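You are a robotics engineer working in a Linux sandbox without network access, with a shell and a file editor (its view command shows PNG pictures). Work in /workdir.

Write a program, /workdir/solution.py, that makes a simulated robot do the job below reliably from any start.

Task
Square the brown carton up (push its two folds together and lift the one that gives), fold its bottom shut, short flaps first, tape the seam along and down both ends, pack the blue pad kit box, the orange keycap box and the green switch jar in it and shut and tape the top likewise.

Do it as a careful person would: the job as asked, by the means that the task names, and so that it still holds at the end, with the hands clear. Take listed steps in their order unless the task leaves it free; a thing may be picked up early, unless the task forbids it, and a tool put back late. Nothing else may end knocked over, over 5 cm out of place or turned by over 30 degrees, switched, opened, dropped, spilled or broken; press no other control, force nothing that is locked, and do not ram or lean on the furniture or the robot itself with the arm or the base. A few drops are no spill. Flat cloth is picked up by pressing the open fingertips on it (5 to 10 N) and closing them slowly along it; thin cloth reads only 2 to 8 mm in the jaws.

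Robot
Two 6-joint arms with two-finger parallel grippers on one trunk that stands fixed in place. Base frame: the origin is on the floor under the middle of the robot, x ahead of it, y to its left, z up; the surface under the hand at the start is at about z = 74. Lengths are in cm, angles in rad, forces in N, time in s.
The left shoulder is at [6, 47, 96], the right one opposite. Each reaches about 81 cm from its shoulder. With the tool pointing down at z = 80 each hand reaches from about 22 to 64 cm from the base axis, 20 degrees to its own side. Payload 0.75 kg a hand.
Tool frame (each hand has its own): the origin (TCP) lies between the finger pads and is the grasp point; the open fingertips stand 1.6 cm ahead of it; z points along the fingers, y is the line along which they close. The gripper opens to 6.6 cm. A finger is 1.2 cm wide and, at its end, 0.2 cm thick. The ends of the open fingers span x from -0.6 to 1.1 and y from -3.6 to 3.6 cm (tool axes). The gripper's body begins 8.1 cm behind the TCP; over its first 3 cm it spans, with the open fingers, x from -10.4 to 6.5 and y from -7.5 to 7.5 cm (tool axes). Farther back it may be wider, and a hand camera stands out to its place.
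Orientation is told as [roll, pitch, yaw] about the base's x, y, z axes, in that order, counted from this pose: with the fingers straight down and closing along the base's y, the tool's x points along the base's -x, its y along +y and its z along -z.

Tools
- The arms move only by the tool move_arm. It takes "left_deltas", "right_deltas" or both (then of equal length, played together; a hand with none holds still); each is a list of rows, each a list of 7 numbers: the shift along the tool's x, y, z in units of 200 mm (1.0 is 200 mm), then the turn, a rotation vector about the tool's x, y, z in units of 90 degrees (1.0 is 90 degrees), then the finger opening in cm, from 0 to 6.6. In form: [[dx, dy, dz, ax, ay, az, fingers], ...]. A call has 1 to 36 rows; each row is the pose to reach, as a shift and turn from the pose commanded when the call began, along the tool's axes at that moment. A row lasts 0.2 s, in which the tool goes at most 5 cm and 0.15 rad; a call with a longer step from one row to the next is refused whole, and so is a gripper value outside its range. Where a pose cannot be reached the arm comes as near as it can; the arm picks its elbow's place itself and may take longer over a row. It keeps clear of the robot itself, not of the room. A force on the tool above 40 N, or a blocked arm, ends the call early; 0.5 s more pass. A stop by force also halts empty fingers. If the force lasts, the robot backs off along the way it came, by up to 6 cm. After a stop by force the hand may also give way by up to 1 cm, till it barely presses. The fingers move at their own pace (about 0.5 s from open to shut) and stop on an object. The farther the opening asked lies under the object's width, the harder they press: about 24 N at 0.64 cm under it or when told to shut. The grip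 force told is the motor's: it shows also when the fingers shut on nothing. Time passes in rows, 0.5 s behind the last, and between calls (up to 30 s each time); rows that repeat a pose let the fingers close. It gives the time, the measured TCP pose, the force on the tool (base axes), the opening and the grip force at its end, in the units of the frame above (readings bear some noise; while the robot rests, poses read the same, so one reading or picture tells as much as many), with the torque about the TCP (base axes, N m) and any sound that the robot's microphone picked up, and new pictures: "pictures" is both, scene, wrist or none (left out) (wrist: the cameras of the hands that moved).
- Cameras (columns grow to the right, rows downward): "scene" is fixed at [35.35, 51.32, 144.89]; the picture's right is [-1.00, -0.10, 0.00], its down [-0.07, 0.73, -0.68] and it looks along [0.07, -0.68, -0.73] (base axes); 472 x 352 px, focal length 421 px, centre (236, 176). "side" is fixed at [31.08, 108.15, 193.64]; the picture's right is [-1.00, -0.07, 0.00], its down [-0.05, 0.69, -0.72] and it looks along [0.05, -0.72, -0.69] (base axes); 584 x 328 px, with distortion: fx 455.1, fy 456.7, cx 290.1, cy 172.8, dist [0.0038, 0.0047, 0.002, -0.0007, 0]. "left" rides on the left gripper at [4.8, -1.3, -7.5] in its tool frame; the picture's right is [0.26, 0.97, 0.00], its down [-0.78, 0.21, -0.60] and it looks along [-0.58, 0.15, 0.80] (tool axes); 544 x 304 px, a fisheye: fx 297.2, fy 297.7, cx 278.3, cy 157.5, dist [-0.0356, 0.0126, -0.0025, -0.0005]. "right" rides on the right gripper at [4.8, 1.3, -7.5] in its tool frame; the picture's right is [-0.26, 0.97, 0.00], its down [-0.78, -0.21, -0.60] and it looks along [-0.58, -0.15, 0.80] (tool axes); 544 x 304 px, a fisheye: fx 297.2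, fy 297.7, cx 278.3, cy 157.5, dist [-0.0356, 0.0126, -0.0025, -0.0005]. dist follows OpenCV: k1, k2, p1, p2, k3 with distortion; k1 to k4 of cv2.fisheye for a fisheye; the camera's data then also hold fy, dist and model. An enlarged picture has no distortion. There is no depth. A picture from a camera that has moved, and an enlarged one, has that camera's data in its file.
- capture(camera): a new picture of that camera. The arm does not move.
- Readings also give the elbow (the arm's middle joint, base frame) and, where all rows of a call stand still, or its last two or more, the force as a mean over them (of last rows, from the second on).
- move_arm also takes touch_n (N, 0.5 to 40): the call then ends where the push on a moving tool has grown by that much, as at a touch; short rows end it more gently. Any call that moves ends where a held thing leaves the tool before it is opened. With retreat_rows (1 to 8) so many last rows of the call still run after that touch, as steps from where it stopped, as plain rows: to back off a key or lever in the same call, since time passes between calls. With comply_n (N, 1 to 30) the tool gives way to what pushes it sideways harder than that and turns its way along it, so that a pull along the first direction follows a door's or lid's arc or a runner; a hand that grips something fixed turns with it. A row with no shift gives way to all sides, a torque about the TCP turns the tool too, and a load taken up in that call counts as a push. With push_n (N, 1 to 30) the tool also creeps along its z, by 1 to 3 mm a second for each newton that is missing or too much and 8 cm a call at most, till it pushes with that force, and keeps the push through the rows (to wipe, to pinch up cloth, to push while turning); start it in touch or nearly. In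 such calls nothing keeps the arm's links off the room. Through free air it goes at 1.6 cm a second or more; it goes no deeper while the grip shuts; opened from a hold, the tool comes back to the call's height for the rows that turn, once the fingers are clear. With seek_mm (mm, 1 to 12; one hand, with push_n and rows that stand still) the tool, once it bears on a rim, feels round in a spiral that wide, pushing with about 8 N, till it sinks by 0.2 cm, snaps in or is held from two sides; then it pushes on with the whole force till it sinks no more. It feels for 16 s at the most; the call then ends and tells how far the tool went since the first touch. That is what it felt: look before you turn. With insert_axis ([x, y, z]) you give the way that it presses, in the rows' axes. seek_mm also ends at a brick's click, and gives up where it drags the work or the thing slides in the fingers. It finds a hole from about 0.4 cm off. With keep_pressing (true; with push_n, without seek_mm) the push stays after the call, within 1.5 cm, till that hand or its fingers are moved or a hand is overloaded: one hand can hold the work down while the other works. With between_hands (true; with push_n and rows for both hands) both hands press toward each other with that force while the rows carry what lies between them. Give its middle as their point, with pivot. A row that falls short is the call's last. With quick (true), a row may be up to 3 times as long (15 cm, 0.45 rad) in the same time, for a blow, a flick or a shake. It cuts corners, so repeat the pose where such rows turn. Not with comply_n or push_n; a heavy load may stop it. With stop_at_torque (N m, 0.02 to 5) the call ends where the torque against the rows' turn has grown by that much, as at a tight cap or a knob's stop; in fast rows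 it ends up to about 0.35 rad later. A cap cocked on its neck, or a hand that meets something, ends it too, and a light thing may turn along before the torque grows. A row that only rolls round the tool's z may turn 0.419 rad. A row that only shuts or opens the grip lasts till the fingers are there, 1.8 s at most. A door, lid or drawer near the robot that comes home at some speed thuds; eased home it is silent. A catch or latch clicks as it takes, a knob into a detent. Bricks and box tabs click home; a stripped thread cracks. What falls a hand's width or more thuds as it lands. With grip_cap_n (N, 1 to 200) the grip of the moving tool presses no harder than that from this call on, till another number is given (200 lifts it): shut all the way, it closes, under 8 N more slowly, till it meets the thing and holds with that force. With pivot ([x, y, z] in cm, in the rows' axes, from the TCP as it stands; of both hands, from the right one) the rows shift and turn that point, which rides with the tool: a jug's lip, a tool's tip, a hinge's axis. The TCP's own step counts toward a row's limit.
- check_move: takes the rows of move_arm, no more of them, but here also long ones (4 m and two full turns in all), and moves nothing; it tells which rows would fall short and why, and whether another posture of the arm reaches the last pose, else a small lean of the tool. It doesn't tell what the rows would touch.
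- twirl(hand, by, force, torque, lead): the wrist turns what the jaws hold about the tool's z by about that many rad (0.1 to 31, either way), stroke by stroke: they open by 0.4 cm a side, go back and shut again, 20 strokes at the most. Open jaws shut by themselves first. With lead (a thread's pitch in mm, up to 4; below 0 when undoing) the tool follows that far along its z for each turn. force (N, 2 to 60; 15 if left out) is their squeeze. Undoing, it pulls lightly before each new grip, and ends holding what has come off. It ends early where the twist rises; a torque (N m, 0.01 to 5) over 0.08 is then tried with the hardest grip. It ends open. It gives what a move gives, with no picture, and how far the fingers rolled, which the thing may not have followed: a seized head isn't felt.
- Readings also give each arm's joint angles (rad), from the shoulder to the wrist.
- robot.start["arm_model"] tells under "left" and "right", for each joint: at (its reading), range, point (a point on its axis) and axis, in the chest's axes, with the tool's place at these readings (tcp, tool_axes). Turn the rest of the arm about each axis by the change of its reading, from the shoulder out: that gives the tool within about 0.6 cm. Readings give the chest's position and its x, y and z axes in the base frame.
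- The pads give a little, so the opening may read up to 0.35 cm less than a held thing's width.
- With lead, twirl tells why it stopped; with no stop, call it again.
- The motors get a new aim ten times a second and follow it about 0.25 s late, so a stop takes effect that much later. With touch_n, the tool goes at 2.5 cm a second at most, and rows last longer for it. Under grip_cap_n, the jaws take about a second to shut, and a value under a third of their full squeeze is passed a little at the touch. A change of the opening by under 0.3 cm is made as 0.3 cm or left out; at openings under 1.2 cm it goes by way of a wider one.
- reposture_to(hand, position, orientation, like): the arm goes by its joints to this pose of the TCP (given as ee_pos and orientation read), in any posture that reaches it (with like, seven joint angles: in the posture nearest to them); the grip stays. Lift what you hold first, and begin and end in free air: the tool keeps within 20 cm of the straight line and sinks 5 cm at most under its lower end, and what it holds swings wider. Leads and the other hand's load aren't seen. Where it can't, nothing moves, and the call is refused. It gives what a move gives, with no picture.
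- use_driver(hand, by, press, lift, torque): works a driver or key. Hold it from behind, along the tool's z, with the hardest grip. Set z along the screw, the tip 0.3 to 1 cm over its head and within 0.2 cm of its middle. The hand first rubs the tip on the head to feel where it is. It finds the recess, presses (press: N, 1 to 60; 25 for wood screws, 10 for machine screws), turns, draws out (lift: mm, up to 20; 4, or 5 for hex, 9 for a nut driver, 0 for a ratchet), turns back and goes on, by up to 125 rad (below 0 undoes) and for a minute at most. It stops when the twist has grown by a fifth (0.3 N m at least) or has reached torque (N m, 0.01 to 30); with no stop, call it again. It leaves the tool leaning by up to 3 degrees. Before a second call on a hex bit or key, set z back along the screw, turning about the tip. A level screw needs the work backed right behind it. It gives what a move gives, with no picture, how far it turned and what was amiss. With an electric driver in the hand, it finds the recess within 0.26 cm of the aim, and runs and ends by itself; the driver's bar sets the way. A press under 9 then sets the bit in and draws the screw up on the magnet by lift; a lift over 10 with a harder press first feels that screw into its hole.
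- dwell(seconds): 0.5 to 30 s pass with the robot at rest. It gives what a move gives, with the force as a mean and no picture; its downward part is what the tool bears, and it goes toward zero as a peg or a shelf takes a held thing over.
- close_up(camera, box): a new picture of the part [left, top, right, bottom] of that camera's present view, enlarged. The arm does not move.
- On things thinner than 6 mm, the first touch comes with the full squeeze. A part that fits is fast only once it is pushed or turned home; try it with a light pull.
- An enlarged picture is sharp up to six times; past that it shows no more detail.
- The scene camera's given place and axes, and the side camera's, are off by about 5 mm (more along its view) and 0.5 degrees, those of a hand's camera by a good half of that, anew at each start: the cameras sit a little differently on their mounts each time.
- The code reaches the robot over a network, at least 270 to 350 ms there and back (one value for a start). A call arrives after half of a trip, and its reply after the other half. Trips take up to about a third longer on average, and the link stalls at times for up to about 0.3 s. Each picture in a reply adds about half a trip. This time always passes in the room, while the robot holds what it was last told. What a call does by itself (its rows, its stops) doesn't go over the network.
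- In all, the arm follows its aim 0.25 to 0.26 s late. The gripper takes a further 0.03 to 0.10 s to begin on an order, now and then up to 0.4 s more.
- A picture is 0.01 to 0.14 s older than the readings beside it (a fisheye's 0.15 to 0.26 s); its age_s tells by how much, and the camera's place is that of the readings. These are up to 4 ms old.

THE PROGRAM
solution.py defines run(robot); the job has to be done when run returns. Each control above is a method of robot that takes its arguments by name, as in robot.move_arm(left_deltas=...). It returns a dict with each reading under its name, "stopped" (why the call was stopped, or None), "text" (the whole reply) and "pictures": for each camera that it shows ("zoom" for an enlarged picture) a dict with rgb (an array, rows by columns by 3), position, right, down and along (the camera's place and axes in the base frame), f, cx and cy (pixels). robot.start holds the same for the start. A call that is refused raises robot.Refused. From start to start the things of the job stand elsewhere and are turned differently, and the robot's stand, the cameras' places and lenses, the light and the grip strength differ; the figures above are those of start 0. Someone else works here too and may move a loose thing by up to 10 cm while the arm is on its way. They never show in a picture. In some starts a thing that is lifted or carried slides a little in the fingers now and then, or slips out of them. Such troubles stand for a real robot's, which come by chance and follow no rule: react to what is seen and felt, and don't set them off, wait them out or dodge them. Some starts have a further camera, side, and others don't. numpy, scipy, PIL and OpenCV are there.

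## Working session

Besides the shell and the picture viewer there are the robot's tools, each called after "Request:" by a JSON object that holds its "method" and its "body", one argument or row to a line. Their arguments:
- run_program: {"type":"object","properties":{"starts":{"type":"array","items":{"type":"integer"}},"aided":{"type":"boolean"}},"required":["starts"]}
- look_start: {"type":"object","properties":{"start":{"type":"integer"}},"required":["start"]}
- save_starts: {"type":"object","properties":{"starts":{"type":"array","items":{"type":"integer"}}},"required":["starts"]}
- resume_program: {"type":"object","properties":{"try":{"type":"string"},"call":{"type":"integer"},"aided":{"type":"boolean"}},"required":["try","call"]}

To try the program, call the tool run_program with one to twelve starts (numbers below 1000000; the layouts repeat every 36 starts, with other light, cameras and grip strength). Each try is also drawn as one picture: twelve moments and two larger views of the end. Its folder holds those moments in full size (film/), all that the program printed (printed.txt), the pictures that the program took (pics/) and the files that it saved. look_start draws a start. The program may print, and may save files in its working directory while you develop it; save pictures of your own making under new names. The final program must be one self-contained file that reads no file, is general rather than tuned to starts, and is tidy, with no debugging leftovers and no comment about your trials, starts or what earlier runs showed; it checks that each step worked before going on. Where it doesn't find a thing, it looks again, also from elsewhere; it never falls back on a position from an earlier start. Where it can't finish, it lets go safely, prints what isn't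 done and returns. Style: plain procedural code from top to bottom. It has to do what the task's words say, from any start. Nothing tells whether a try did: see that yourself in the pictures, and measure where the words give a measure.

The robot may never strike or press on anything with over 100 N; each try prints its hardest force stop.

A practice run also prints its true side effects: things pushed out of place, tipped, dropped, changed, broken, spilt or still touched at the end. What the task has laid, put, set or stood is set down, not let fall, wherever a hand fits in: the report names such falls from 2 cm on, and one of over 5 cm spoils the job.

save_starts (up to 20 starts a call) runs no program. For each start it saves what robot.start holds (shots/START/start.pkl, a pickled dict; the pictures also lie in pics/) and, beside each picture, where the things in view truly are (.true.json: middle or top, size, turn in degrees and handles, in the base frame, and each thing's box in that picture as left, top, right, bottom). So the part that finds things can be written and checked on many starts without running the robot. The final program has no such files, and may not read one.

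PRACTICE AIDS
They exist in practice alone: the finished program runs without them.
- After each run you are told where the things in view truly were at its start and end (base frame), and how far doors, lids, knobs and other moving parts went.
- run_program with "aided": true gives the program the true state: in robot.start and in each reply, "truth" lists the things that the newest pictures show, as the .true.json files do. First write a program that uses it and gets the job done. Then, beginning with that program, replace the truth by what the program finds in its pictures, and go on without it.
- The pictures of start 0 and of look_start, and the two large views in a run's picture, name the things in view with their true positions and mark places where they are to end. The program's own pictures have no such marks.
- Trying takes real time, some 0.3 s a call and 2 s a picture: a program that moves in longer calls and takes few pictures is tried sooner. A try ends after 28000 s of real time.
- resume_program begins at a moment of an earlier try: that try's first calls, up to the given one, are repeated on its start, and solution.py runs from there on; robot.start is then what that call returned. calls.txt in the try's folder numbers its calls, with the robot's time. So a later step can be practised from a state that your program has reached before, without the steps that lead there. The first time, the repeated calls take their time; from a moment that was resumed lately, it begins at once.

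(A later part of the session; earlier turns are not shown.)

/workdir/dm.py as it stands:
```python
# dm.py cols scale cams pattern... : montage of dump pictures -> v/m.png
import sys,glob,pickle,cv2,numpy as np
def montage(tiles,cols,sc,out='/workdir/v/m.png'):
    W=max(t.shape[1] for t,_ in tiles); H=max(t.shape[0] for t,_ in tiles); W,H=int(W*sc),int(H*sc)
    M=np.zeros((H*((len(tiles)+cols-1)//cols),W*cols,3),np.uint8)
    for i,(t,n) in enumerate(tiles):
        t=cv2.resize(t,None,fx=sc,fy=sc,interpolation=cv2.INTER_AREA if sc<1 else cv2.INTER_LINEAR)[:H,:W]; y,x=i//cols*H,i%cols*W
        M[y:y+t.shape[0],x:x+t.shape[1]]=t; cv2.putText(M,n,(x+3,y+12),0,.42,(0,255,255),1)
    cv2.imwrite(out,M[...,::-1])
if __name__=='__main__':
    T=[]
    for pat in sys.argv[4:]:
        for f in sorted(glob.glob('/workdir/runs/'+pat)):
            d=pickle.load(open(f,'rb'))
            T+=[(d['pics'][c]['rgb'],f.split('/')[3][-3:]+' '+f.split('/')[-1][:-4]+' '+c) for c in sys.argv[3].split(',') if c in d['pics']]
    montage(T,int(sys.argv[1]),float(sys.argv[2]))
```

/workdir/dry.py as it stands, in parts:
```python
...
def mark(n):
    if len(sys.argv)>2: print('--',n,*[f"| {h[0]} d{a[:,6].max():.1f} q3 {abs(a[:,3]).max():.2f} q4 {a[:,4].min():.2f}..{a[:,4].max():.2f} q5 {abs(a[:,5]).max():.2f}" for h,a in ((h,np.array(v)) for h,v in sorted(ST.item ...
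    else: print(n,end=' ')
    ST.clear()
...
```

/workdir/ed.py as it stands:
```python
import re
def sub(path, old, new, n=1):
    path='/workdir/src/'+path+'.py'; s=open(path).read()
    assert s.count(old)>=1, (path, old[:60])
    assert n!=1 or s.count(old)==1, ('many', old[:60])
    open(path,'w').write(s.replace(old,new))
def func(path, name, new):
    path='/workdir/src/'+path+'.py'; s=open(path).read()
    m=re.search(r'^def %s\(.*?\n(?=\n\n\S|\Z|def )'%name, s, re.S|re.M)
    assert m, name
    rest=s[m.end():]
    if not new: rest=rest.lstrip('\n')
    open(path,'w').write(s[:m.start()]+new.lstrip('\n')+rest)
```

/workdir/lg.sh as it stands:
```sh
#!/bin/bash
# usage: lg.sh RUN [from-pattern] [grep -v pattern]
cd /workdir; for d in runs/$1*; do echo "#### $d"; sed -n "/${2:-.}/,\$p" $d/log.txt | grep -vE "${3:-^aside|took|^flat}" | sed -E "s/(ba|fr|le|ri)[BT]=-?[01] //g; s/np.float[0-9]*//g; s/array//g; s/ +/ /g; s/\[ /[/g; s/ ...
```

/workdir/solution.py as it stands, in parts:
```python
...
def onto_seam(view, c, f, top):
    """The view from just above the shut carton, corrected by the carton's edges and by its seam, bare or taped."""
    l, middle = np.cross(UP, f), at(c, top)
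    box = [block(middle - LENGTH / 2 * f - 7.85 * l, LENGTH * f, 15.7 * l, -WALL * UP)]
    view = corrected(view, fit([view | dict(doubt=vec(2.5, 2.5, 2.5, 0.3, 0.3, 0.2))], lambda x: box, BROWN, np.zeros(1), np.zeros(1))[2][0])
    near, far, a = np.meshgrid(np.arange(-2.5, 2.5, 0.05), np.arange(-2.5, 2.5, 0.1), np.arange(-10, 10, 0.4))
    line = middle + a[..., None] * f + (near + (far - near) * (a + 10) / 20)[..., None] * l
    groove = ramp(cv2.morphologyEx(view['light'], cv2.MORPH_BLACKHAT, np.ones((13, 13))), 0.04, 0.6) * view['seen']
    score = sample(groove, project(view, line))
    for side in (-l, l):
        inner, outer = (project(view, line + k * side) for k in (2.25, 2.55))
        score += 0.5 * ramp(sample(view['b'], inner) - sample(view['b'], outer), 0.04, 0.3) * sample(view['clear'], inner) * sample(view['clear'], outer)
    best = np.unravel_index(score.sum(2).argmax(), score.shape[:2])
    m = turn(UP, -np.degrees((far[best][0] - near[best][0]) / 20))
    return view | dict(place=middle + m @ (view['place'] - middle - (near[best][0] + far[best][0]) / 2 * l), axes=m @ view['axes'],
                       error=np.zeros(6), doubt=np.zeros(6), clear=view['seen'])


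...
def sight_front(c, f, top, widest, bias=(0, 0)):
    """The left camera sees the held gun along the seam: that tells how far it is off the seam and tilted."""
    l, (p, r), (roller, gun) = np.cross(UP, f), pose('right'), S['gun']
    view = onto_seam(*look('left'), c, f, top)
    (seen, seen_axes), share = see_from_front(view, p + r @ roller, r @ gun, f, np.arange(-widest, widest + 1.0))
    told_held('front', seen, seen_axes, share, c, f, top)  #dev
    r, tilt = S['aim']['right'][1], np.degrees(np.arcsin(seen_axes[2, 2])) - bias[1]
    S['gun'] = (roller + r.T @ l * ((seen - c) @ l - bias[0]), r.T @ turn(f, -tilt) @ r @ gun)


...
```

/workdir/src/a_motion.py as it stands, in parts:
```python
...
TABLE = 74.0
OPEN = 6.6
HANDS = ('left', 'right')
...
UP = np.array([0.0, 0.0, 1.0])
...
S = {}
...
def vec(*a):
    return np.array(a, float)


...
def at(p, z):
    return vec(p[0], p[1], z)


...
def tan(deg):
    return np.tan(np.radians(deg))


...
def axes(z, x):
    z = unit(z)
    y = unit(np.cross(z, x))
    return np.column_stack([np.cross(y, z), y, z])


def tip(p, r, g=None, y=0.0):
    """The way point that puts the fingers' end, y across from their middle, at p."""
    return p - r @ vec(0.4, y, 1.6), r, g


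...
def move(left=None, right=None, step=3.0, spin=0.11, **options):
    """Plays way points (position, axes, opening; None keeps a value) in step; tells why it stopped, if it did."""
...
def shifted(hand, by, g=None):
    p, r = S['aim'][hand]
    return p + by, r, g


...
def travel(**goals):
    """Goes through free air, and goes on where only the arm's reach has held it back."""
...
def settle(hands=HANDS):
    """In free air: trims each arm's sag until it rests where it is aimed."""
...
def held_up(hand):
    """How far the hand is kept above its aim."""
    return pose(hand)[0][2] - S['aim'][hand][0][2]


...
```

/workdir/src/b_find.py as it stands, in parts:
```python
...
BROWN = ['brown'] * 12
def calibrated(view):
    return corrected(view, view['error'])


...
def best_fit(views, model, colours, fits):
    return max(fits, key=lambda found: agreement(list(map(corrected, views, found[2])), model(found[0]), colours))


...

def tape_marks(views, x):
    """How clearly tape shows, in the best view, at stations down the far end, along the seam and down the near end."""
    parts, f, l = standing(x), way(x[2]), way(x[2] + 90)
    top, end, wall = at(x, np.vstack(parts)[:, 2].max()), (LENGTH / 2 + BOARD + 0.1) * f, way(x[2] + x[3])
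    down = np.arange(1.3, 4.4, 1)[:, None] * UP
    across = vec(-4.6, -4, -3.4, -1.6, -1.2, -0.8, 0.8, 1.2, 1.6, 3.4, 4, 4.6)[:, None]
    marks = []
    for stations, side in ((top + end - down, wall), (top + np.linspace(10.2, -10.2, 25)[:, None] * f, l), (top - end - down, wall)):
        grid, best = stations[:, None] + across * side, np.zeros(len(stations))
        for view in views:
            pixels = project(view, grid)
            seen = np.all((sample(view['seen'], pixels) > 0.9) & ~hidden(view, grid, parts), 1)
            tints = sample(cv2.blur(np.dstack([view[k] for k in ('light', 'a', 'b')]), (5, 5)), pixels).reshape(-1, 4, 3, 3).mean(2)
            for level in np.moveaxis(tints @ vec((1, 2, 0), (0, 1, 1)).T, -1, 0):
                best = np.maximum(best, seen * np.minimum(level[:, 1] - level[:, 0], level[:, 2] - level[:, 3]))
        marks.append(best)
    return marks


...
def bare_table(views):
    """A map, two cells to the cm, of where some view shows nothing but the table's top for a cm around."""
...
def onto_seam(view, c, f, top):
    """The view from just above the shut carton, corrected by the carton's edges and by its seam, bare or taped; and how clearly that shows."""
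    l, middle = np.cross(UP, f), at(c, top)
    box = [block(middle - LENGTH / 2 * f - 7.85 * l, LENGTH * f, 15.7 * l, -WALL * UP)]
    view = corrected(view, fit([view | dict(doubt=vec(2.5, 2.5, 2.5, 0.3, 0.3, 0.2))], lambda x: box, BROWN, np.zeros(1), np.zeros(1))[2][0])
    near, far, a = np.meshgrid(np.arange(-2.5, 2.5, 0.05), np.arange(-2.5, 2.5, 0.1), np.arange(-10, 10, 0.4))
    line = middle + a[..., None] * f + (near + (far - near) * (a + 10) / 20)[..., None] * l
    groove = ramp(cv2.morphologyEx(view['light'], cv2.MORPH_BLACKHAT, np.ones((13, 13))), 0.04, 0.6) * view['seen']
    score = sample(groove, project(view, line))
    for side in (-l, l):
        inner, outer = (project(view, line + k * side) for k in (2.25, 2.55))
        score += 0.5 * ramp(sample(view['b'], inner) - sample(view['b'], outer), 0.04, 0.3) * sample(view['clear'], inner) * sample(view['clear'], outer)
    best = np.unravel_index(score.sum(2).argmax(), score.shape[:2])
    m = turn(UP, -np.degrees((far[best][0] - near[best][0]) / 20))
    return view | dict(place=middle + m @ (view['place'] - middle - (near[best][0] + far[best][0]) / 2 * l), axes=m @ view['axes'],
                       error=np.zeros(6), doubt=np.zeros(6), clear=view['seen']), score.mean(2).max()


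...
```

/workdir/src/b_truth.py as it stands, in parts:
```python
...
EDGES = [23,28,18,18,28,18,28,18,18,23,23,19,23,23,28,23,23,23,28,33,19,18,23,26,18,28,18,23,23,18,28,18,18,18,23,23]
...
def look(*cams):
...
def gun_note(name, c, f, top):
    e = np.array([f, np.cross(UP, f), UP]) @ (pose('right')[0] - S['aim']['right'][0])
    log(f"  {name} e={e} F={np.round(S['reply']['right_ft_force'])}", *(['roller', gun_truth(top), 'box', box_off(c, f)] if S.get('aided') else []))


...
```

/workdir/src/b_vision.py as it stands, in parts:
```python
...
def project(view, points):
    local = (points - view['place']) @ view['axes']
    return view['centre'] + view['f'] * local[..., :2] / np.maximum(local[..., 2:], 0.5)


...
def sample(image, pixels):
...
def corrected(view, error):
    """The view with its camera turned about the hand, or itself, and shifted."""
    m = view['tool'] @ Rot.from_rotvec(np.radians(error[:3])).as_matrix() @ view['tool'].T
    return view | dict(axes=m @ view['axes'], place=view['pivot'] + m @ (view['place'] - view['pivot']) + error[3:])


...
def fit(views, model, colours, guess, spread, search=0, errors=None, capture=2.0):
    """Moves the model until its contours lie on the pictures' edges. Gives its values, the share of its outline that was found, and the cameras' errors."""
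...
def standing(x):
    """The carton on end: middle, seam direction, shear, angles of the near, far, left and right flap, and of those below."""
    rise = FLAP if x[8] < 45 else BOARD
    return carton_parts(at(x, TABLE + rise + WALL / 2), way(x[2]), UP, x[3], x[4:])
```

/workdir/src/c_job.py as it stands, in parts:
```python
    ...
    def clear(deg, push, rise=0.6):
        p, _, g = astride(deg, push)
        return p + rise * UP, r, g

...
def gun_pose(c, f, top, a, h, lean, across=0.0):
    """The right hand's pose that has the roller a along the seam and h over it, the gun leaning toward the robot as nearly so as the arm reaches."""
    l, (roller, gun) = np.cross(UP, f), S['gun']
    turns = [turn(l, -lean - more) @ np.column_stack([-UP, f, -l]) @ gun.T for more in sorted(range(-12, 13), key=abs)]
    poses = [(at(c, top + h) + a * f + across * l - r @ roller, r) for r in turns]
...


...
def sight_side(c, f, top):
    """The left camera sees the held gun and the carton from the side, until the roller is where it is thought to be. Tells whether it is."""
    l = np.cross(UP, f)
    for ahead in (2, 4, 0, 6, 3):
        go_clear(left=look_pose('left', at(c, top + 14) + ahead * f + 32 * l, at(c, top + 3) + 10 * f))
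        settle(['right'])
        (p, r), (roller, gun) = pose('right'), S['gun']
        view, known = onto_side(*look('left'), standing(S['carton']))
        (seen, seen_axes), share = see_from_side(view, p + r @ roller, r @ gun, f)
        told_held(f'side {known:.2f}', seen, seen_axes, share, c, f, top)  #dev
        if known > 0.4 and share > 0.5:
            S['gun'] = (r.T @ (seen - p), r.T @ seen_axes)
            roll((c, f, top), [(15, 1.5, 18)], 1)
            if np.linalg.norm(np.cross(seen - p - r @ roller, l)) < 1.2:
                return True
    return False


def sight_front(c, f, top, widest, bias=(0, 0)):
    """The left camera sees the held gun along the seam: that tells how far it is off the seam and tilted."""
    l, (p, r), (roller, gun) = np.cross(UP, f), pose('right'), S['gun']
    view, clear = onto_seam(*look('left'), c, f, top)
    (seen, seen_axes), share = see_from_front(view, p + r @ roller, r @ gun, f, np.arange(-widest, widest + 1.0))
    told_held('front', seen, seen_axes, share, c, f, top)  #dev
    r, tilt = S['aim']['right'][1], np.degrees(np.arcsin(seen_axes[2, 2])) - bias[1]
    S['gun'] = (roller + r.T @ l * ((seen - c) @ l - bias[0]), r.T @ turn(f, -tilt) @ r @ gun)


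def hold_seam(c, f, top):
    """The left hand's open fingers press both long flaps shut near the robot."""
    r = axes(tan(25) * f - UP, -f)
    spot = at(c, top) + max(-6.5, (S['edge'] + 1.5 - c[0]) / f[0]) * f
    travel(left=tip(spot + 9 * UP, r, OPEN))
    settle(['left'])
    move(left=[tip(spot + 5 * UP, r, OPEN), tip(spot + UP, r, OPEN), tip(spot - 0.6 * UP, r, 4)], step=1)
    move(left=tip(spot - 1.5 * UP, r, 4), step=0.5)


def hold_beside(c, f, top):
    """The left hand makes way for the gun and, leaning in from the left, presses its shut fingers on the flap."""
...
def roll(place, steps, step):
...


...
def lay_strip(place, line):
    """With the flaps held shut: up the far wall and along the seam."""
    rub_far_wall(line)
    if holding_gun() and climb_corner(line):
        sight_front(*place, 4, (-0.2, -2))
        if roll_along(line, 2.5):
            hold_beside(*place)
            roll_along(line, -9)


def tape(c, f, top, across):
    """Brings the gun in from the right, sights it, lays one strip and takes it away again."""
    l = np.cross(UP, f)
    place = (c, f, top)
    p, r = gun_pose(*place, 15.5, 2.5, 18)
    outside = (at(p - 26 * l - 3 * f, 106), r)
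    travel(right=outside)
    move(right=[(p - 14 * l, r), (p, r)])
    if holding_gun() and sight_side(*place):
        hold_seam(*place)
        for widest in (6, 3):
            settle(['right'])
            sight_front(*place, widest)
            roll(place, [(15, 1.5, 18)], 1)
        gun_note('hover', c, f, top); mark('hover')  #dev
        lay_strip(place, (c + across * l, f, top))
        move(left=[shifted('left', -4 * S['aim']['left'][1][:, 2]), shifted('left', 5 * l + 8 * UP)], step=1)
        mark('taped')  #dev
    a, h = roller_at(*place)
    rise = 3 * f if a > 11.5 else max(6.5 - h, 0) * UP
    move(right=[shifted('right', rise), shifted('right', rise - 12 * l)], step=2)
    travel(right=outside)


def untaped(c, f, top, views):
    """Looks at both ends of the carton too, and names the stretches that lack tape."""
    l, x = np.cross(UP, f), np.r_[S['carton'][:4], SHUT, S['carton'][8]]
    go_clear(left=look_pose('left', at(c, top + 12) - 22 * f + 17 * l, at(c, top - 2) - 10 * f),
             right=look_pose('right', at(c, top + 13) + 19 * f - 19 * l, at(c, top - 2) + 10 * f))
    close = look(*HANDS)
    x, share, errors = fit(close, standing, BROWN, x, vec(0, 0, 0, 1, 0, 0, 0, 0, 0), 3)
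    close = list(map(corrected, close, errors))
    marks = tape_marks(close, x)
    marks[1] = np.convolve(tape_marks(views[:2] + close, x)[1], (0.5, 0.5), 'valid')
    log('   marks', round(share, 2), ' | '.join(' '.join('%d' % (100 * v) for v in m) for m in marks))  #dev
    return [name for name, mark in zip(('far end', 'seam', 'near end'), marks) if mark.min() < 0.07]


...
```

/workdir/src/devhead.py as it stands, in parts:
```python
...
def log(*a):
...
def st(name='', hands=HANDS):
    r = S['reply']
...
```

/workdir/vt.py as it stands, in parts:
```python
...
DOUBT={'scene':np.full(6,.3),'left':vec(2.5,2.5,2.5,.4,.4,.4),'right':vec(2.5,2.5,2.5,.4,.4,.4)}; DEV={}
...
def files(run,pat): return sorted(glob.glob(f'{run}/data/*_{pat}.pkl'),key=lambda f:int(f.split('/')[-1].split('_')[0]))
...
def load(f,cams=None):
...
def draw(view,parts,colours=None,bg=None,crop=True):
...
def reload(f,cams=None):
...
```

```bash
cd /workdir; export OMP_NUM_THREADS=1 OPENBLAS_NUM_THREADS=1; cat > /tmp/e.py <<'E'
from ed import *
sub('b_find','''corrected by the carton's edges and by its seam, bare or taped; and how clearly that shows."""''','''corrected by the carton's edges and by its seam, bare or taped."""''')
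sub('b_find',"clear=view['seen']), score.mean(2).max()","clear=view['seen'])")
sub('c_job',"    view, clear = onto_seam(*look('left'), c, f, top)\n","    view = onto_seam(*look('left'), c, f, top)\n")
sub('b_find',"    score = sample(groove, project(view, line))\n","    score = sample(groove, project(view, line)) - 0.004 * (near ** 2 + far ** 2)\n")
sub('b_find',"def tape_marks(views, x):",'''def onto_carton(view, carton):
    """A close view of the shut carton, corrected by the carton's edges."""
    view = view | dict(doubt=vec(4, 4, 4, 1, 1, 1))
    starts = [view['error'] + vec(x, y, 0, 0, 0, 0) for x in (-5, 0, 5) for y in (-8, -4, 0, 4, 8)]
    fits = [fit([view], lambda x: carton, BROWN, np.zeros(1), np.zeros(1), 0, start) for start in starts]
    return corrected(view, best_fit([view], lambda x: carton, BROWN, fits)[2][0])


def tape_marks(views, x):''')
E
PYTHONPATH=. python3 /tmp/e.py; python3 - <<'E'
import json,glob
for s in ('0','3','21'):
    for f in glob.glob(f'/workdir/shots/{s}/**/*scene*.true.json',recursive=True)[:1]:
        d=json.load(open(f)); d=d if isinstance(d,list) else d.get('things',d)
        print([(t['name'],t.get('centre') or t.get('middle'),t.get('size')) for t in d if 'leaf' in t['name'] or 'sheet' in t['name'] or 'card' in t['name'] or 'instr' in t['name']] or [t['name'] for t in d])
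E
cat > t57.py <<'E'
from t50 import *
T=[]
for fn in sorted(glob.glob('/workdir/runs/082*/data/*_untaped.pkl'),key=lambda f:(f.split('/')[3],int(f.split('/')[-1].split('_')[0]))):
    n=int(fn.split('/')[-1].split('_')[0])
    if '167' in fn and n>90 or '168' in fn and n>100: continue
    d=reload(fn); x=d['args']['x']; V=[onto_carton(v,standing(x)) for v in d['views']]; m=tape_marks(V,x)
    print(d['tag'][:7],(100*m[0]).astype(int),(100*m[2]).astype(int),end=' | ' if len(T)%2==0 else '\n')
    T.append((draw(V[1],standing(x)),d['tag'][:7],m[0].min()))
montage([t[:2] for t in sorted(T,key=lambda t:t[2])[:8]],4,0.8)
E
time python3 t57.py
```

```text
[('leaflet', [73.2, -20.8, 87.3], [42.0, 19.3, 26.5])]
[('leaflet', [67.5, -21.1, 87.3], [42.0, 19.3, 26.5])]
['brown carton', 'blue pad kit box', 'brown carton inside', 'orange keycap box', 'green switch jar', 'brown carton left wall', 'brown carton left top flap', 'brown carton front top flap', 'brown carton back wall', 'brown carton left bottom flap', 'brown carton back top flap', 'brown carton front bottom flap', 'brown carton back bottom flap', 'brown carton right wall', 'brown carton right top flap', 'brown carton right bottom flap']
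158 27_ [19 21 25 22] [0 0 0 0] | 158 41_ [23 23 22 24] [79 77 79 72]
158 69_ [22 24 25 25] [ 0  0  0 28] | 158 84_ [21 22 25 22] [40 39 35 34]
159 38_ [25 27 25 25] [0 0 0 0] | 159 56_ [26 26 23 24] [93 93 93 91]
159 83_ [27 25 25 27] [0 0 0 9] | 159 99_ [25 25 25 25] [53 46 41 36]
160 33_ [22 24 24 24] [0 0 0 0] | 160 46_ [24 23 23 24] [85 86 82 81]
160 74_ [26 26 27 26] [1 0 0 9] | 160 89_ [25 27 28 26] [72 63 60 47]
161 37_ [26 23 25 24] [0 0 0 0] | 161 51_ [23 22 23 23] [73 75 73 75]
161 82_ [26 28 28 28] [ 0  0  0 14] | 161 97_ [24 26 28 27] [37 27 28 26]
162 30_ [24 25 24 25] [0 0 0 0] | 162 44_ [25 25 24 23] [83 86 77 78]
162 72_ [24 23 25 27] [0 0 0 8] | 162 87_ [24 26 26 23] [44 34 28 15]
163 30_ [24 26 25 24] [0 0 0 0] | 163 45_ [23 25 23 23] [85 72 70 66]
163 75_ [23 22 25 25] [ 0  0  0 22] | 163 92_ [22 22 26 24] [35 33 36 29]
164 31_ [23 26 26 27] [0 1 0 0] | 164 49_ [25 27 27 25] [91 78 76 69]
164 83_ [26 27 29 29] [0 0 0 1] | 164 97_ [26 26 26 25] [19 20 20 25]
166 36_ [27 28 28 26] [0 0 0 0] | 166 51_ [24 26 26 27] [89 89 89 84]
166 113 [23 24 20 18] [ 0  0  0 11] | 166 128 [22 23 24 22] [64 58 45 15]
167 31_ [27 27 27 26] [0 0 0 0] | 167 46_ [26 27 25 27] [60 54 49 45]
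167 73_ [ 0 16 29 29] [ 0  0  0 10] | 167 85_ [ 0 10 28 29] [0 0 0 9]
168 34_ [24 26 27 25] [0 0 0 0] | 168 47_ [25 25 25 24] [62 67 53 55]
168 79_ [26 27 25 27] [0 0 0 5] | 168 89_ [26 26 27 27] [ 0  0  0 10]
168 99_ [26 26 26 27] [ 0  0  0 10] | 169 30_ [22 24 26 27] [0 0 0 0]
real	1m33.149s
user	1m32.818s
sys	0m0.757s
```

View /workdir/v/m.png

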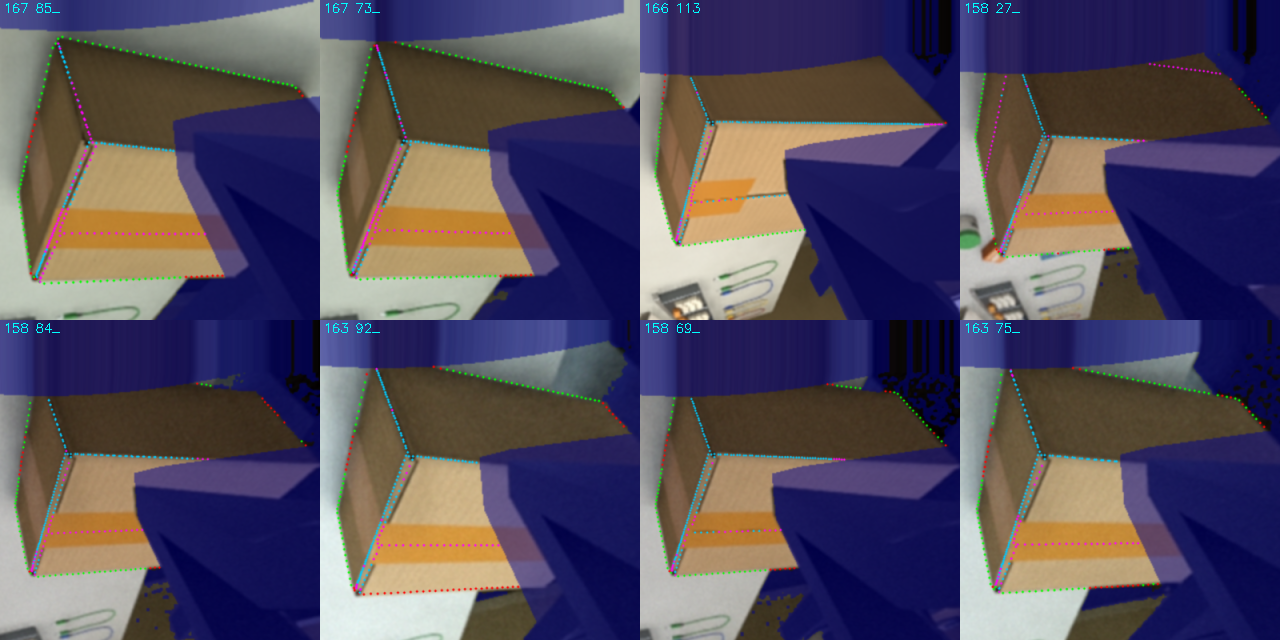

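```bash
cd /workdir; export OMP_NUM_THREADS=1 OPENBLAS_NUM_THREADS=1; cat > /tmp/e.py <<'E'
from ed import *
sub('c_job',"""    close = look(*HANDS)
    x, share, errors = fit(close, standing, BROWN, x, vec(0, 0, 0, 1, 0, 0, 0, 0, 0), 3)
    close = list(map(corrected, close, errors))
""","""    close = [onto_carton(view, standing(x)) for view in look(*HANDS)]
""")
sub('c_job',"log('   marks', round(share, 2), ","log('   marks', ")
sub('c_job',"known > 0.4 and share > 0.5","known > 0.5 and share > 0.45")
func('c_job','hold_seam','''def hold_seam(c, f, top):
    """The left hand's open fingers press both long flaps shut near the robot; tells whether neither flap has got between them."""
    r = axes(tan(25) * f - UP, -f)
    spot = at(c, top) + max(-6.5, (S['edge'] + 1.5 - c[0]) / f[0]) * f + 0.3 * np.cross(UP, f)
    travel(left=tip(spot + 9 * UP, r, OPEN))
    settle(['left'])
    move(left=[tip(spot + 5 * UP, r, OPEN), tip(spot + UP, r, OPEN), tip(spot - 0.6 * UP, r, 4)], step=1)
    move(left=tip(spot - 1.5 * UP, r, 4), step=0.5)
    st('hold', ['left'])  #dev
    return held_up('left') < 2 and S['reply']['left_grasp_force'] < 3
''')
sub('c_job',"""    l = np.cross(UP, f)
    place = (c, f, top)
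    p, r = gun_pose(*place, 15.5, 2.5, 18)""","""    l = np.cross(UP, f)
    place, line = (c, f, top), (c + across * l, f, top)
    p, r = gun_pose(*place, 15.5, 2.5, 18)""")
sub('c_job',"""        hold_seam(*place)
        for widest in (6, 3):
            settle(['right'])
            sight_front(*place, widest)
            roll(place, [(15, 1.5, 18)], 1)
        gun_note('hover', c, f, top); mark('hover')  #dev
        lay_strip(place, (c + across * l, f, top))
        move(left=[shifted('left', -4 * S['aim']['left'][1][:, 2]), shifted('left', 5 * l + 8 * UP)], step=1)
""","""        if hold_seam(*line):
            lay_strip(place, line)
        move(left=[shifted('left', -4 * S['aim']['left'][1][:, 2], 4), shifted('left', 5 * l + 8 * UP)], step=1)
""")
sub('c_job','''    """With the flaps held shut: up the far wall and along the seam."""
''','''    """With the flaps held shut: sights the gun onto the seam and rolls it up the far wall and along the top."""
    for widest in (6, 3):
        settle(['right'])
        sight_front(*place, widest)
        roll(place, [(15, 1.5, 18)], 1)
    gun_note('hover', *place); mark('hover')  #dev
''')
sub('c_job',"shifted('left', -4 * S['aim']['left'][1][:, 2], 4)","shifted('left', -4 * S['aim']['left'][1][:, 2])")
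E
PYTHONPATH=. python3 /tmp/e.py; grep -E "^(39[0-9]|40[0-2]) " runs/082_start161/calls.txt | cut -c1-200 | head -5; ./lg.sh 082_start165 "== cleared" | head -75
```

```text
390 582.5 s move_arm
391 583.5 s move_arm
392 584.6 s move_arm
393 584.9 s capture
394 585.4 s capture
#### runs/082_start165
== cleared call 130 t=175
 #13 tube [33 -4.9 -89.4 3.3] share 0.84
 err [0.7 0.4 0 1.3] w [1 0 -0]
== tube call 139 t=184
 press r p=[36.2 -12.7 76.7] err=[0 0 0.8] F=[-4 -5 14] o=0.0 g=25.4
 dragged r p=[44 -11.8 76.7] err=[-0.3 0.6 0.8] F=[-8 -6 6] o=0.0 g=25.6
 #14 tube [39 -4.5 -81.1 3.9] share 0.84
 err [0.8 0.6 -0.2 1.9] w [1 0.2 0 ]
== tube call 164 t=224
 press l p=[30 1.8 76.3] err=[-0.1 0.1 0.4] F=[-6 10 13] o=0.0 g=22.5
 press r p=[37.3 -25.4 76.7] err=[-0.1 0 0.3] F=[-1 -4 13] o=0.0 g=23.0
 dragged l p=[38.2 2.8 76.3] err=[-0.4 -0.4 0.5] F=[-10 9 9] o=0.0 g=22.5
 dragged r p=[42 -25.2 76.8] err=[0.3 -0.5 0.4] F=[-9 -6 12] o=0.0 g=23.4
 #15 tube [46.6 -4.7 -88.6 3.6] share 0.88
 err [0.7 0.5 0.2 1.6] w [1 0 -0]
== tube call 187 t=264
lift [0.29, 0.72] 1.3 0
hover [(0.07), (0.11)] span 38.99
given 0.17
 35 l p=[43.9 5.8 75.6] err=[0.2 -0.2 0.2] F=[8 -9 -4] o=0.0 g=25.9
 35 r p=[44.5 -28.5 84.4] err=[0 0 -0.1] F=[0 0 -5] o=1.24 g=0.1
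35: t=306 c=[45.9 -14.1 74.7] az=-88 w=[1 0 -0] leW=2 
 #16 tube [46.4 -6 -87.9 4.4] share 0.80
 err [0.8 0.6 -0.2 2.4] w [1 0 -0]
== tube call 225 t=321
 press l p=[38.1 1.5 76.3] err=[0 0.2 0.5] F=[-10 14 12] o=0.0 g=26.0
 press r p=[42.5 -26.5 76.7] err=[0.2 0.1 0.6] F=[-2 -2 12] o=0.0 g=25.7
 dragged l p=[38.4 2.8 76.3] err=[-0.1 -0.5 0.5] F=[6 -10 1] o=0.0 g=25.3
 dragged r p=[42.4 -25.3 76.8] err=[0.7 -0.5 0.6] F=[-4 -7 7] o=0.0 g=25.8
 #17 tube [46.5 -4.7 -90.4 3.1] share 0.85
 err [0.4 0.4 0.2 1.1] w [1 0 -0]
== tube call 248 t=358
lift [0.29, 0.58] 1.55 0
hover [(0.06), (0.13)] span 38.87
given 0.15
 35 l p=[44.3 5.8 75.6] err=[0.3 -0.4 0.2] F=[9 -9 -1] o=0.0 g=26.0
 35 r p=[43.8 -28.5 84 ] err=[0 -0.1 -0.4] F=[0 -1 -5] o=1.57 g=0.0
35: t=397 c=[46 -13.9 74.7] az=-88 w=[1 0 -0] leW=2 
 #18 tube [46.3 -6 -88.2 4.5] share 0.85
 err [0.6 0.5 0 2.5] w [1 0 -0]
== tube call 283 t=411
lift [0.28, 1.11] 1.05 0
hover [(0.07), (0.2)] span 39.12
given 0.09
 35 l p=[43.7 4.9 75.7] err=[0.3 0.1 0.2] F=[8 -8 -3] o=0.0 g=23.9
 35 r p=[44.3 -29.7 84.8] err=[-0.1 -0.1 -0.3] F=[0 0 -5] o=1.06 g=0.1
35: t=454 c=[45.9 -15.2 74.7] az=-87 w=[1 0 -0] leW=2 
 #19 tube [46.2 -7.2 -87.3 3.7] share 0.86
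 err [0.7 0.5 -0.1 1.7] w [1 0 -0]
== tube call 321 t=469
 press l p=[37.9 0.4 76.3] err=[0 0.3 0.3] F=[-6 9 8] o=0.0 g=25.7
 press r p=[42.4 -27.8 76.7] err=[0 0 0.6] F=[-5 -4 14] o=0.0 g=25.6
 dragged l p=[38.5 2.9 76.3] err=[0 -0.4 0.2] F=[6 -9 -1] o=0.0 g=25.6
 dragged r p=[42.6 -25.3 76.8] err=[0.9 -0.5 0.6] F=[-4 -8 10] o=0.0 g=25.8
 #20 tube [46.6 -4.4 -90.5 4.3] share 0.84
 err [0.5 0.5 0.1 2.3] w [1 0 -0]
== tube call 344 t=507
lift [0.36, 0.75] 1.3 0.35
hover [(0.11), (0.07)] span 38.87
given 0.31
 35 l p=[44.3 6.3 75.8] err=[0.2 -0.3 0.2] F=[8 -8 -3] o=0.31 g=0.1
 35 r p=[43.9 -28.1 84.1] err=[0 0 -0.5] F=[0 -1 -5] o=1.31 g=0.0
35: t=548 c=[46.2 -13.9 74.7] az=-90 w=[1 0 -0] leW=2 
 #21 tube [46.7 -5.9 -89.9 3.6] share 0.84
 err [0.5 0.5 0.1 1.6] w [1 0 -0]
== tube call 380 t=562
lift [0.27, 1.02] 1.8 0
hover [(0.03), (0.13)] span 39.23
given -0.03
 35 l p=[44.3 4.7 75.6] err=[0.2 -0.2 0.2] F=[9 -8 -2] o=0.0 g=26.1
 35 r p=[44.1 -30 84.4] err=[0 -0.2 -0.4] F=[0 -1 -7] o=1.85 g=0.0
35: t=601 c=[46.2 -15.1 74.7] az=-88 w=[1 0 -0] leW=2 
 #22 tube [46.5 -7.2 -88.4 4.2] share 0.85
 err [0.6 0.4 -0.1 2.2] w [1 0 -0]
```

```bash
cd /workdir; for d in runs/074* runs/082*; do echo -n "${d: -3}: "; awk '/ tube \[/{t=$0; sub(/.*tube \[ */,"",t); split(t,a," "); getline; e=$0; sub(/.*err \[ */,"",e); split(e,b," ")} /^lift/{l=$2 $3 " f" $4} /^hover/{s=$NF} /^given/{printf "(x%.0f ey%.1f %s s%.1f g%.1f) ",a[1],b[2],l,s,$2}' $d/log.txt; echo; done; ls runs/082_start165/*.png | head
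```

```text
144: (x39 ey-0.0 [0.23,0.44] f1.3 s38.7 g1.3) 
145: (x39 ey0.2 [-0.09,-0.16] f1.3 s41.5 g0.4) (x39 ey0.1 [-0.04,-0.17] f1.55 s39.1 g1.2) (x38 ey0.2 [-0.08,-0.16] f1.05 s38.8 g1.3) 
146: (x37 ey-0.1 [-0.24,0.22] f1.3 s39.7 g1.2) 
147: (x38 ey-0.3 [-0.14,0.07] f1.3 s38.9 g1.2) 
149: (x39 ey0.0 [0.27,0.23] f1.3 s39.8 g1.4) 
150: (x39 ey-0.1 [0.33,-0.01] f1.3 s39.4 g1.4) 
151: (x37 ey0.2 [0.61,0.16] f1.3 s40.9 g1.2) 
152: (x37 ey-0.7 [-0.5,0.06] f1.3 s40.4 g1.2) 
153: (x39 ey-0.2 [-0.17,0.09] f1.3 s38.9 g1.2) 
154: (x40 ey0.3 [0.09,-0.01] f1.3 s39.6 g1.2) 
155: (x40 ey0.1 [-0.46,0.09] f1.3 s39.7 g1.3) 
157: (x39 ey0.2 [-0.39,0.12] f1.3 s40.1 g1.2) 
158: (x39 ey-0.3 [0.16,0.0] f1.3 s39.2 g1.2) 
159: (x39 ey0.0 [0.25,0.07] f1.3 s39.1 g1.3) 
160: (x40 ey-0.1 [-0.12,0.27] f1.3 s39.7 g1.2) 
161: (x39 ey-0.4 [-0.31,-0.26] f1.3 s39.4 g1.2) 
162: (x39 ey0.4 [0.37,-0.06] f1.3 s39.8 g1.3) 
163: (x43 ey-0.1 [-0.4,-0.13] f1.3 s39.6 g1.4) 
164: (x40 ey0.2 [0.48,0.02] f1.3 s39.7 g1.5) 
165: (x47 ey0.5 [0.29,0.72] f1.3 s39.0 g0.2) (x46 ey0.4 [0.29,0.58] f1.55 s38.9 g0.1) (x46 ey0.5 [0.28,1.11] f1.05 s39.1 g0.1) (x47 ey0.5 [0.36,0.75] f1.3 s38.9 g0.3) (x47 ey0.5 [0.27,1.02] f1.8 s39.2 g-0.0) (x47 ey0.5 [0.36,0.88] f0.8 s39.2 g0.1) (x47 ey0.6 [0.28,1.14] f1.3 s39.0 g-0.0) 
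166: (x40 ey-0.3 [0.27,-0.63] f1.3 s40.5 g1.4) (x39 ey-0.3 [0.28,-0.67] f1.55 s40.2 g1.5) 
167: (x38 ey-0.6 [-0.28,0.33] f1.3 s39.6 g1.2) 
168: (x39 ey-0.1 [0.08,-0.58] f1.3 s39.6 g1.4) (x39 ey-0.1 [0.12,-0.59] f1.55 s39.9 g1.5) 
169: (x39 ey0.1 [-0.21,0.18] f1.3 s39.8 g1.3) 
runs/082_start165/film.png
```

```bash
cd /workdir; grep -h "^edge" runs/074*/log.txt runs/082*/log.txt | tr '\n' ';'; echo; ./lg.sh 082_start165 . "^xx" | head -32; ls runs/082_start165/data | sort -n | head -8 | tr '\n' ' '; python3 dm.py 3 0.8 left,right,scene '082_start165/data/0[1-3]_*.pkl'
```

```text
edge 24.0 23;edge 29.0 28;edge 18.5 18;edge 21.0 18;edge 17.0 18;edge 29.0 28;edge 18.0 18;edge 18.5 18;edge 23.5 23;edge 23.5 23;edge 17.0 19;edge 22.5 23;edge 29.0 28;edge 23.0 23;edge 22.5 23;edge 24.5 23;edge 29.0 28;edge 34.0 33;edge 18.5 19;edge 37.5 18;edge 26.75 23;edge 17.0 26;edge 21.5 18;edge 27.0 28;
#### runs/082_start165
 #1 tube [33 -5 -89.2 4.9] share 0.76
 err [0.6 0.3 0.2 2.9] w [1 0 -0]
 #3 blue (([26.7, 12.2]), 170, 5.4) err [0.5 -0.4] 0
 #3 orang (([40.8, 23 ]), 119, 4.8) err [0.2 0 ] 0
 #3 green (([50.6, 14 ]), 0, 5.0) err [0.3 0 ] 0
 #3 gun (([39.3, -47.3]), -10) None
edge 37.5 18
 #4 blue (([25.9, 12.7]), 171, 5.4) err [-0.3 0.1] 1
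 #5 blue (([26.3, 13 ]), 171, 5.4) err [0.1 0.4] 1
 took blue l p=[25.6 13.6 77.8] err=[-0.2 0.6 -0.8] F=[0 -2 -8] o=5.36 g=10.1
aside blue [26.3 13 ] [47.3 31.7]
 #6 blue (([47.5, 32 ]), 134, 5.4) err [0.4 0.1] 1
 #7 orang (([40.5, 23.2]), 120, 4.8) err [-0.1 0.2] 1
 #8 orang (([40.5, 23.4]), 120, 4.8) err [-0.1 0.4] 1
 took oran l p=[40.2 23.2 77.2] err=[-0.4 0.2 -0.6] F=[1 0 -5] o=4.7 g=9.8
aside oran [40.5 23.4] [59.3 36.3]
 #9 orang (([59.5, 35.8]), 44, 4.8) err [0.3 -0.1] 0
 #10 green (([50.3, 14.2]), 0, 5.0) err [0 0.2] 0
 #11 green (([50.2, 14.3]), 0, 5.0) err [-0.1 0.3] 0
 took gree l p=[50.6 14.3 79.1] err=[0 0.3 -0.7] F=[3 -2 -4] o=4.9 g=9.4
aside gree [50.2 14.3] [41.3 25.8]
 #12 green (([41.4, 25.5]), 0, 5.0) err [0.3 0 ] 0
== cleared call 130 t=175
 #13 tube [33 -4.9 -89.4 3.3] share 0.84
 err [0.7 0.4 0 1.3] w [1 0 -0]
== tube call 139 t=184
 press r p=[36.2 -12.7 76.7] err=[0 0 0.8] F=[-4 -5 14] o=0.0 g=25.4
 dragged r p=[44 -11.8 76.7] err=[-0.3 0.6 0.8] F=[-8 -6 6] o=0.0 g=25.6
 #14 tube [39 -4.5 -81.1 3.9] share 0.84
 err [0.8 0.6 -0.2 1.9] w [1 0.2 0 ]
== tube call 164 t=224
01_find_tube.pkl 02_survey.pkl 03_survey.pkl 04_take_item.pkl 05_take_item.pkl 06_find_item.pkl 07_take_item.pkl 08_take_item.pkl 
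```

View /workdir/v/m.png

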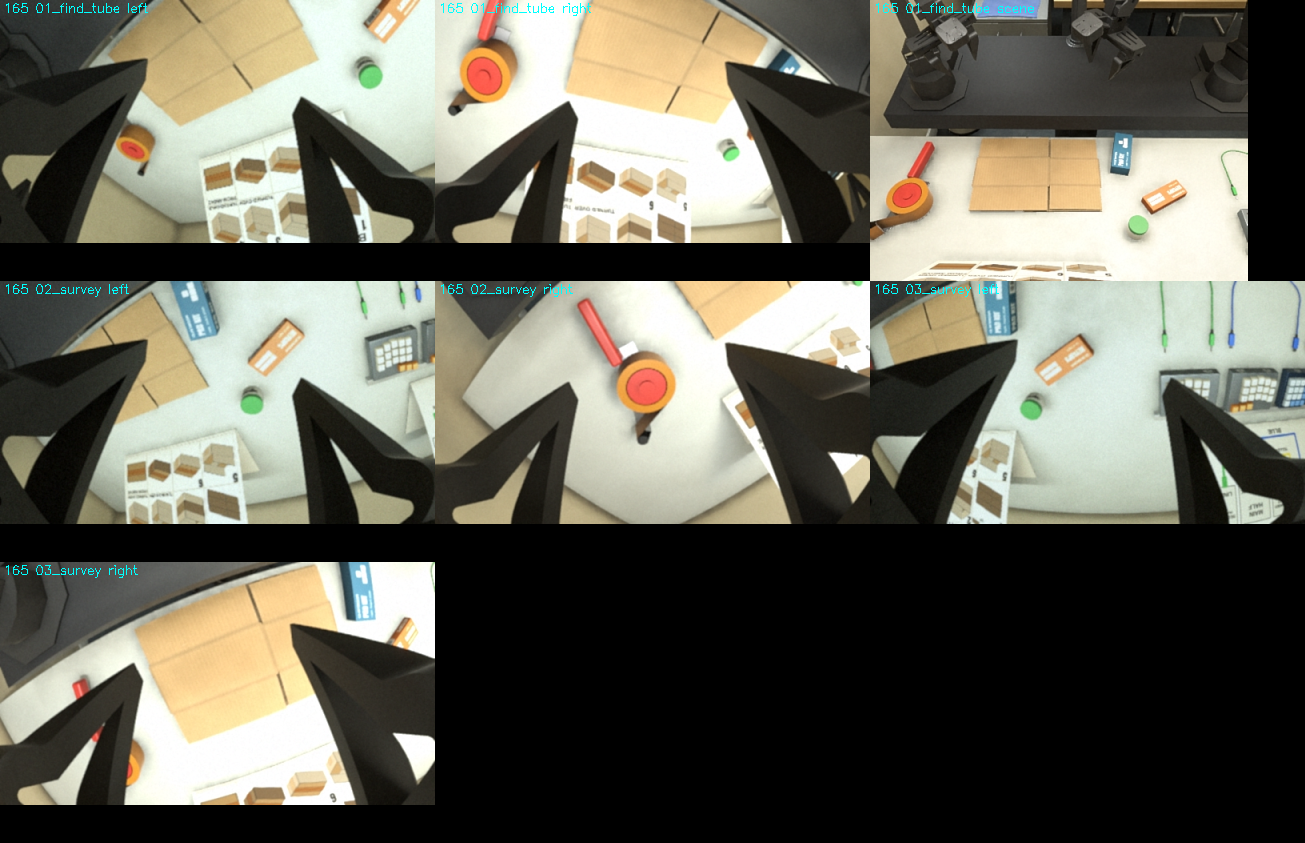

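```bash
cd /workdir; export OMP_NUM_THREADS=1 OPENBLAS_NUM_THREADS=1; grep -n "^EDGES" src/b_truth.py; cat > t58.py <<'E'
from vt import *
exec(re.search(r'^EDGES.*',open('/workdir/src/b_truth.py').read(),re.M).group(0))
def survey_views(run):
    S.clear(); S.update(white={},T={},error={k:np.zeros(6) for k in DOUBT},doubt=dict(DOUBT))
    d=load(files(run,'find_tube')[0]); V=d['views']; E=pickle.load(open(files(run,'survey')[0],'rb'))['S']['error']
    for v in V: v['error']=E[v['name']]
    for f in files(run,'survey')[:2]: V=V+reload(f)['views']
    return V
def top(v,key='rgb'):
    cells=np.stack(np.meshgrid(np.arange(8,50,.25),np.arange(-60,50,.25),TABLE,indexing='ij'),-1)[:,:,0]; v=calibrated(v); P=project(v,cells)
    return (sample(v['rgb'],P)*sample(v['seen'],P)[...,None]).astype(np.uint8)
if __name__=='__main__':
    T=[]
    for n in sys.argv[1:]:
        run=glob.glob('/workdir/runs/0[678]*_start'+n)[-1]; V=survey_views(run); e=EDGES[int(n)%36]
        b=bare_table(V[:2]+V[3:]); b=cv2.resize(b[16:100,30:250]*255,None,fx=2,fy=2,interpolation=cv2.INTER_NEAREST)
        for im in (top(V[2]),top(V[6]),np.dstack([b]*3)):
            im=im.copy(); im[int((e-8)*4),::4]=(255,0,0); T.append((im,n))
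    montage(T,3,1)
E
python3 t58.py 165 167 166 168 147 163
```

```text
4:EDGES = [23,28,18,18,28,18,28,18,18,23,23,19,23,23,28,23,23,23,28,33,19,18,23,26,18,28,18,23,23,18,28,18,18,18,23,23]
```

View /workdir/v/m.png

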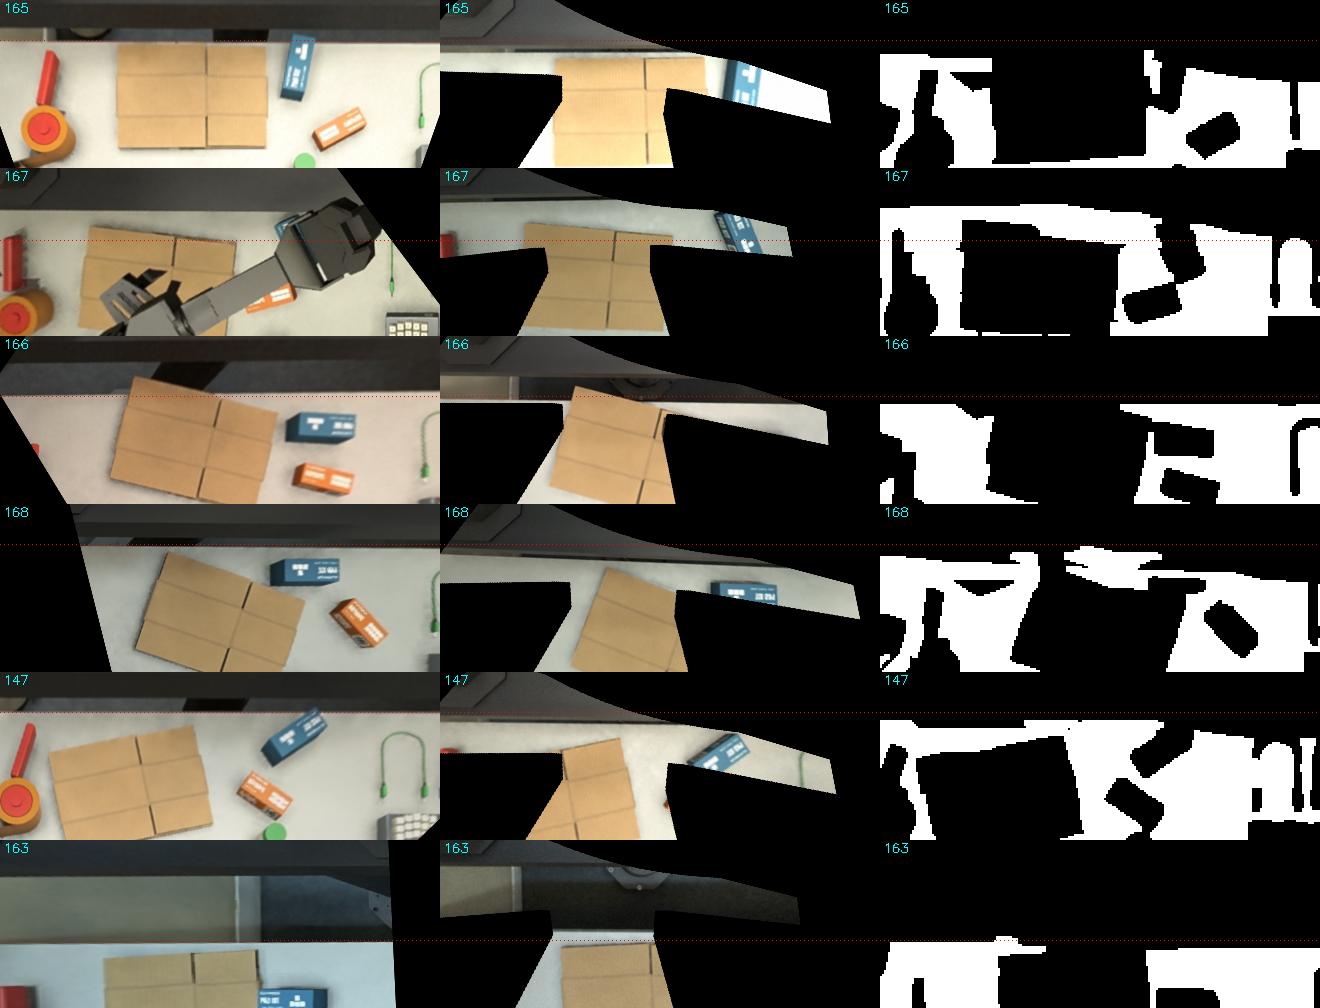

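```bash
cd /workdir; export OMP_NUM_THREADS=1 OPENBLAS_NUM_THREADS=1; cat > t59.py <<'E'
from t58 import *
for run in sorted(glob.glob('/workdir/runs/0[678]*')):
    if len(files(run,'survey'))<2 or not files(run,'find_tube'): continue
    n=int(run.split('start')[-1]); V=survey_views(run)
    def first(b): return np.argmax(np.r_[b[24:80,50:230],np.ones((1,180))],0)/2+11
    b=first(bare_table(V[:2]+V[3:])); s=first(bare_table(V[2:3]))
    print(n,EDGES[n%36],'hand',np.percentile(b,[10,20,30,50]),'scene',np.percentile(s,[10,20,50]))
E
python3 t59.py | sed -E 's/ +/ /g; s/\. / /g; s/\.\]/]/g' | paste - - 
```

```text
111 18 hand [19 19.5 19.5 21.5] scene [19.5 19.5 19.5]	112 28 hand [28 28 28.3 28.5] scene [27 27 27.5]
113 18 hand [16 16.5 16.5 17 ] scene [22.5 22.5 33.8]	114 28 hand [28.5 28.5 28.5 28.5] scene [29 29.5 33.8]
115 18 hand [17 17 17.3 17.5] scene [18 18 18.5]	116 18 hand [18 18 18 18] scene [19 19 19]
112 28 hand [28 28 28.5 28.5] scene [27 27 27.5]	113 18 hand [16 16 16 16.5] scene [22.5 22.5 33.8]
117 23 hand [23.5 23.5 23.5 23.5] scene [24 24 26.8]	118 23 hand [23.5 23.5 23.5 24 ] scene [14.5 23 39 ]
119 19 hand [17 17 17 17] scene [18.5 18.5 18.5]	120 23 hand [21 21 21.5 21.5] scene [23.5 23.5 23.5]
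144 23 hand [24 24 24 24.5] scene [24 24 34.8]	145 28 hand [28.5 28.5 29 29 ] scene [28.5 36.3 39 ]
146 18 hand [18 18 18.5 18.5] scene [23 23 39]	147 18 hand [19 19 19 21] scene [19 19 19]
149 18 hand [15.5 16 16 17.5] scene [19 19 19.5]	150 28 hand [28.5 29 29 29 ] scene [28.5 28.5 39 ]
151 18 hand [17 17.5 17.5 18 ] scene [24.5 29.4 39 ]	152 18 hand [18 18 18.5 18.5] scene [23 23.5 32.8]
153 23 hand [23.5 23.5 23.5 23.5] scene [24 24 24]	154 23 hand [23.5 23.5 23.5 24 ] scene [24 24 34.5]
155 19 hand [17 17 17 17] scene [24.5 24.5 27 ]	157 23 hand [22 22 22 22.5] scene [24 24 27.8]
158 28 hand [28.5 29 29 29 ] scene [11 11 31]	159 23 hand [22.5 22.5 22.5 23 ] scene [23.5 23.5 24 ]
160 23 hand [22.5 22.5 23 23 ] scene [23.5 23.5 25.2]	161 23 hand [24 24.5 24.5 24.5] scene [23.5 23.5 24 ]
162 28 hand [29 29 29 29] scene [29 29 29]	163 33 hand [32.5 32.5 33.5 34 ] scene [33.5 33.9 34.5]
164 19 hand [18.5 18.5 18.5 18.5] scene [25.5 26 26 ]	165 18 hand [21.5 21.5 24.8 27 ] scene [19.5 19.5 34 ]
166 23 hand [24 24 24 24] scene [23.5 23.5 23.5]	167 26 hand [16 16.5 16.5 17.5] scene [19 19 19]
168 18 hand [18.5 19 19 21.5] scene [19 19 20]	169 28 hand [26 26.5 26.5 27.5] scene [29.5 29.5 29.5]
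```

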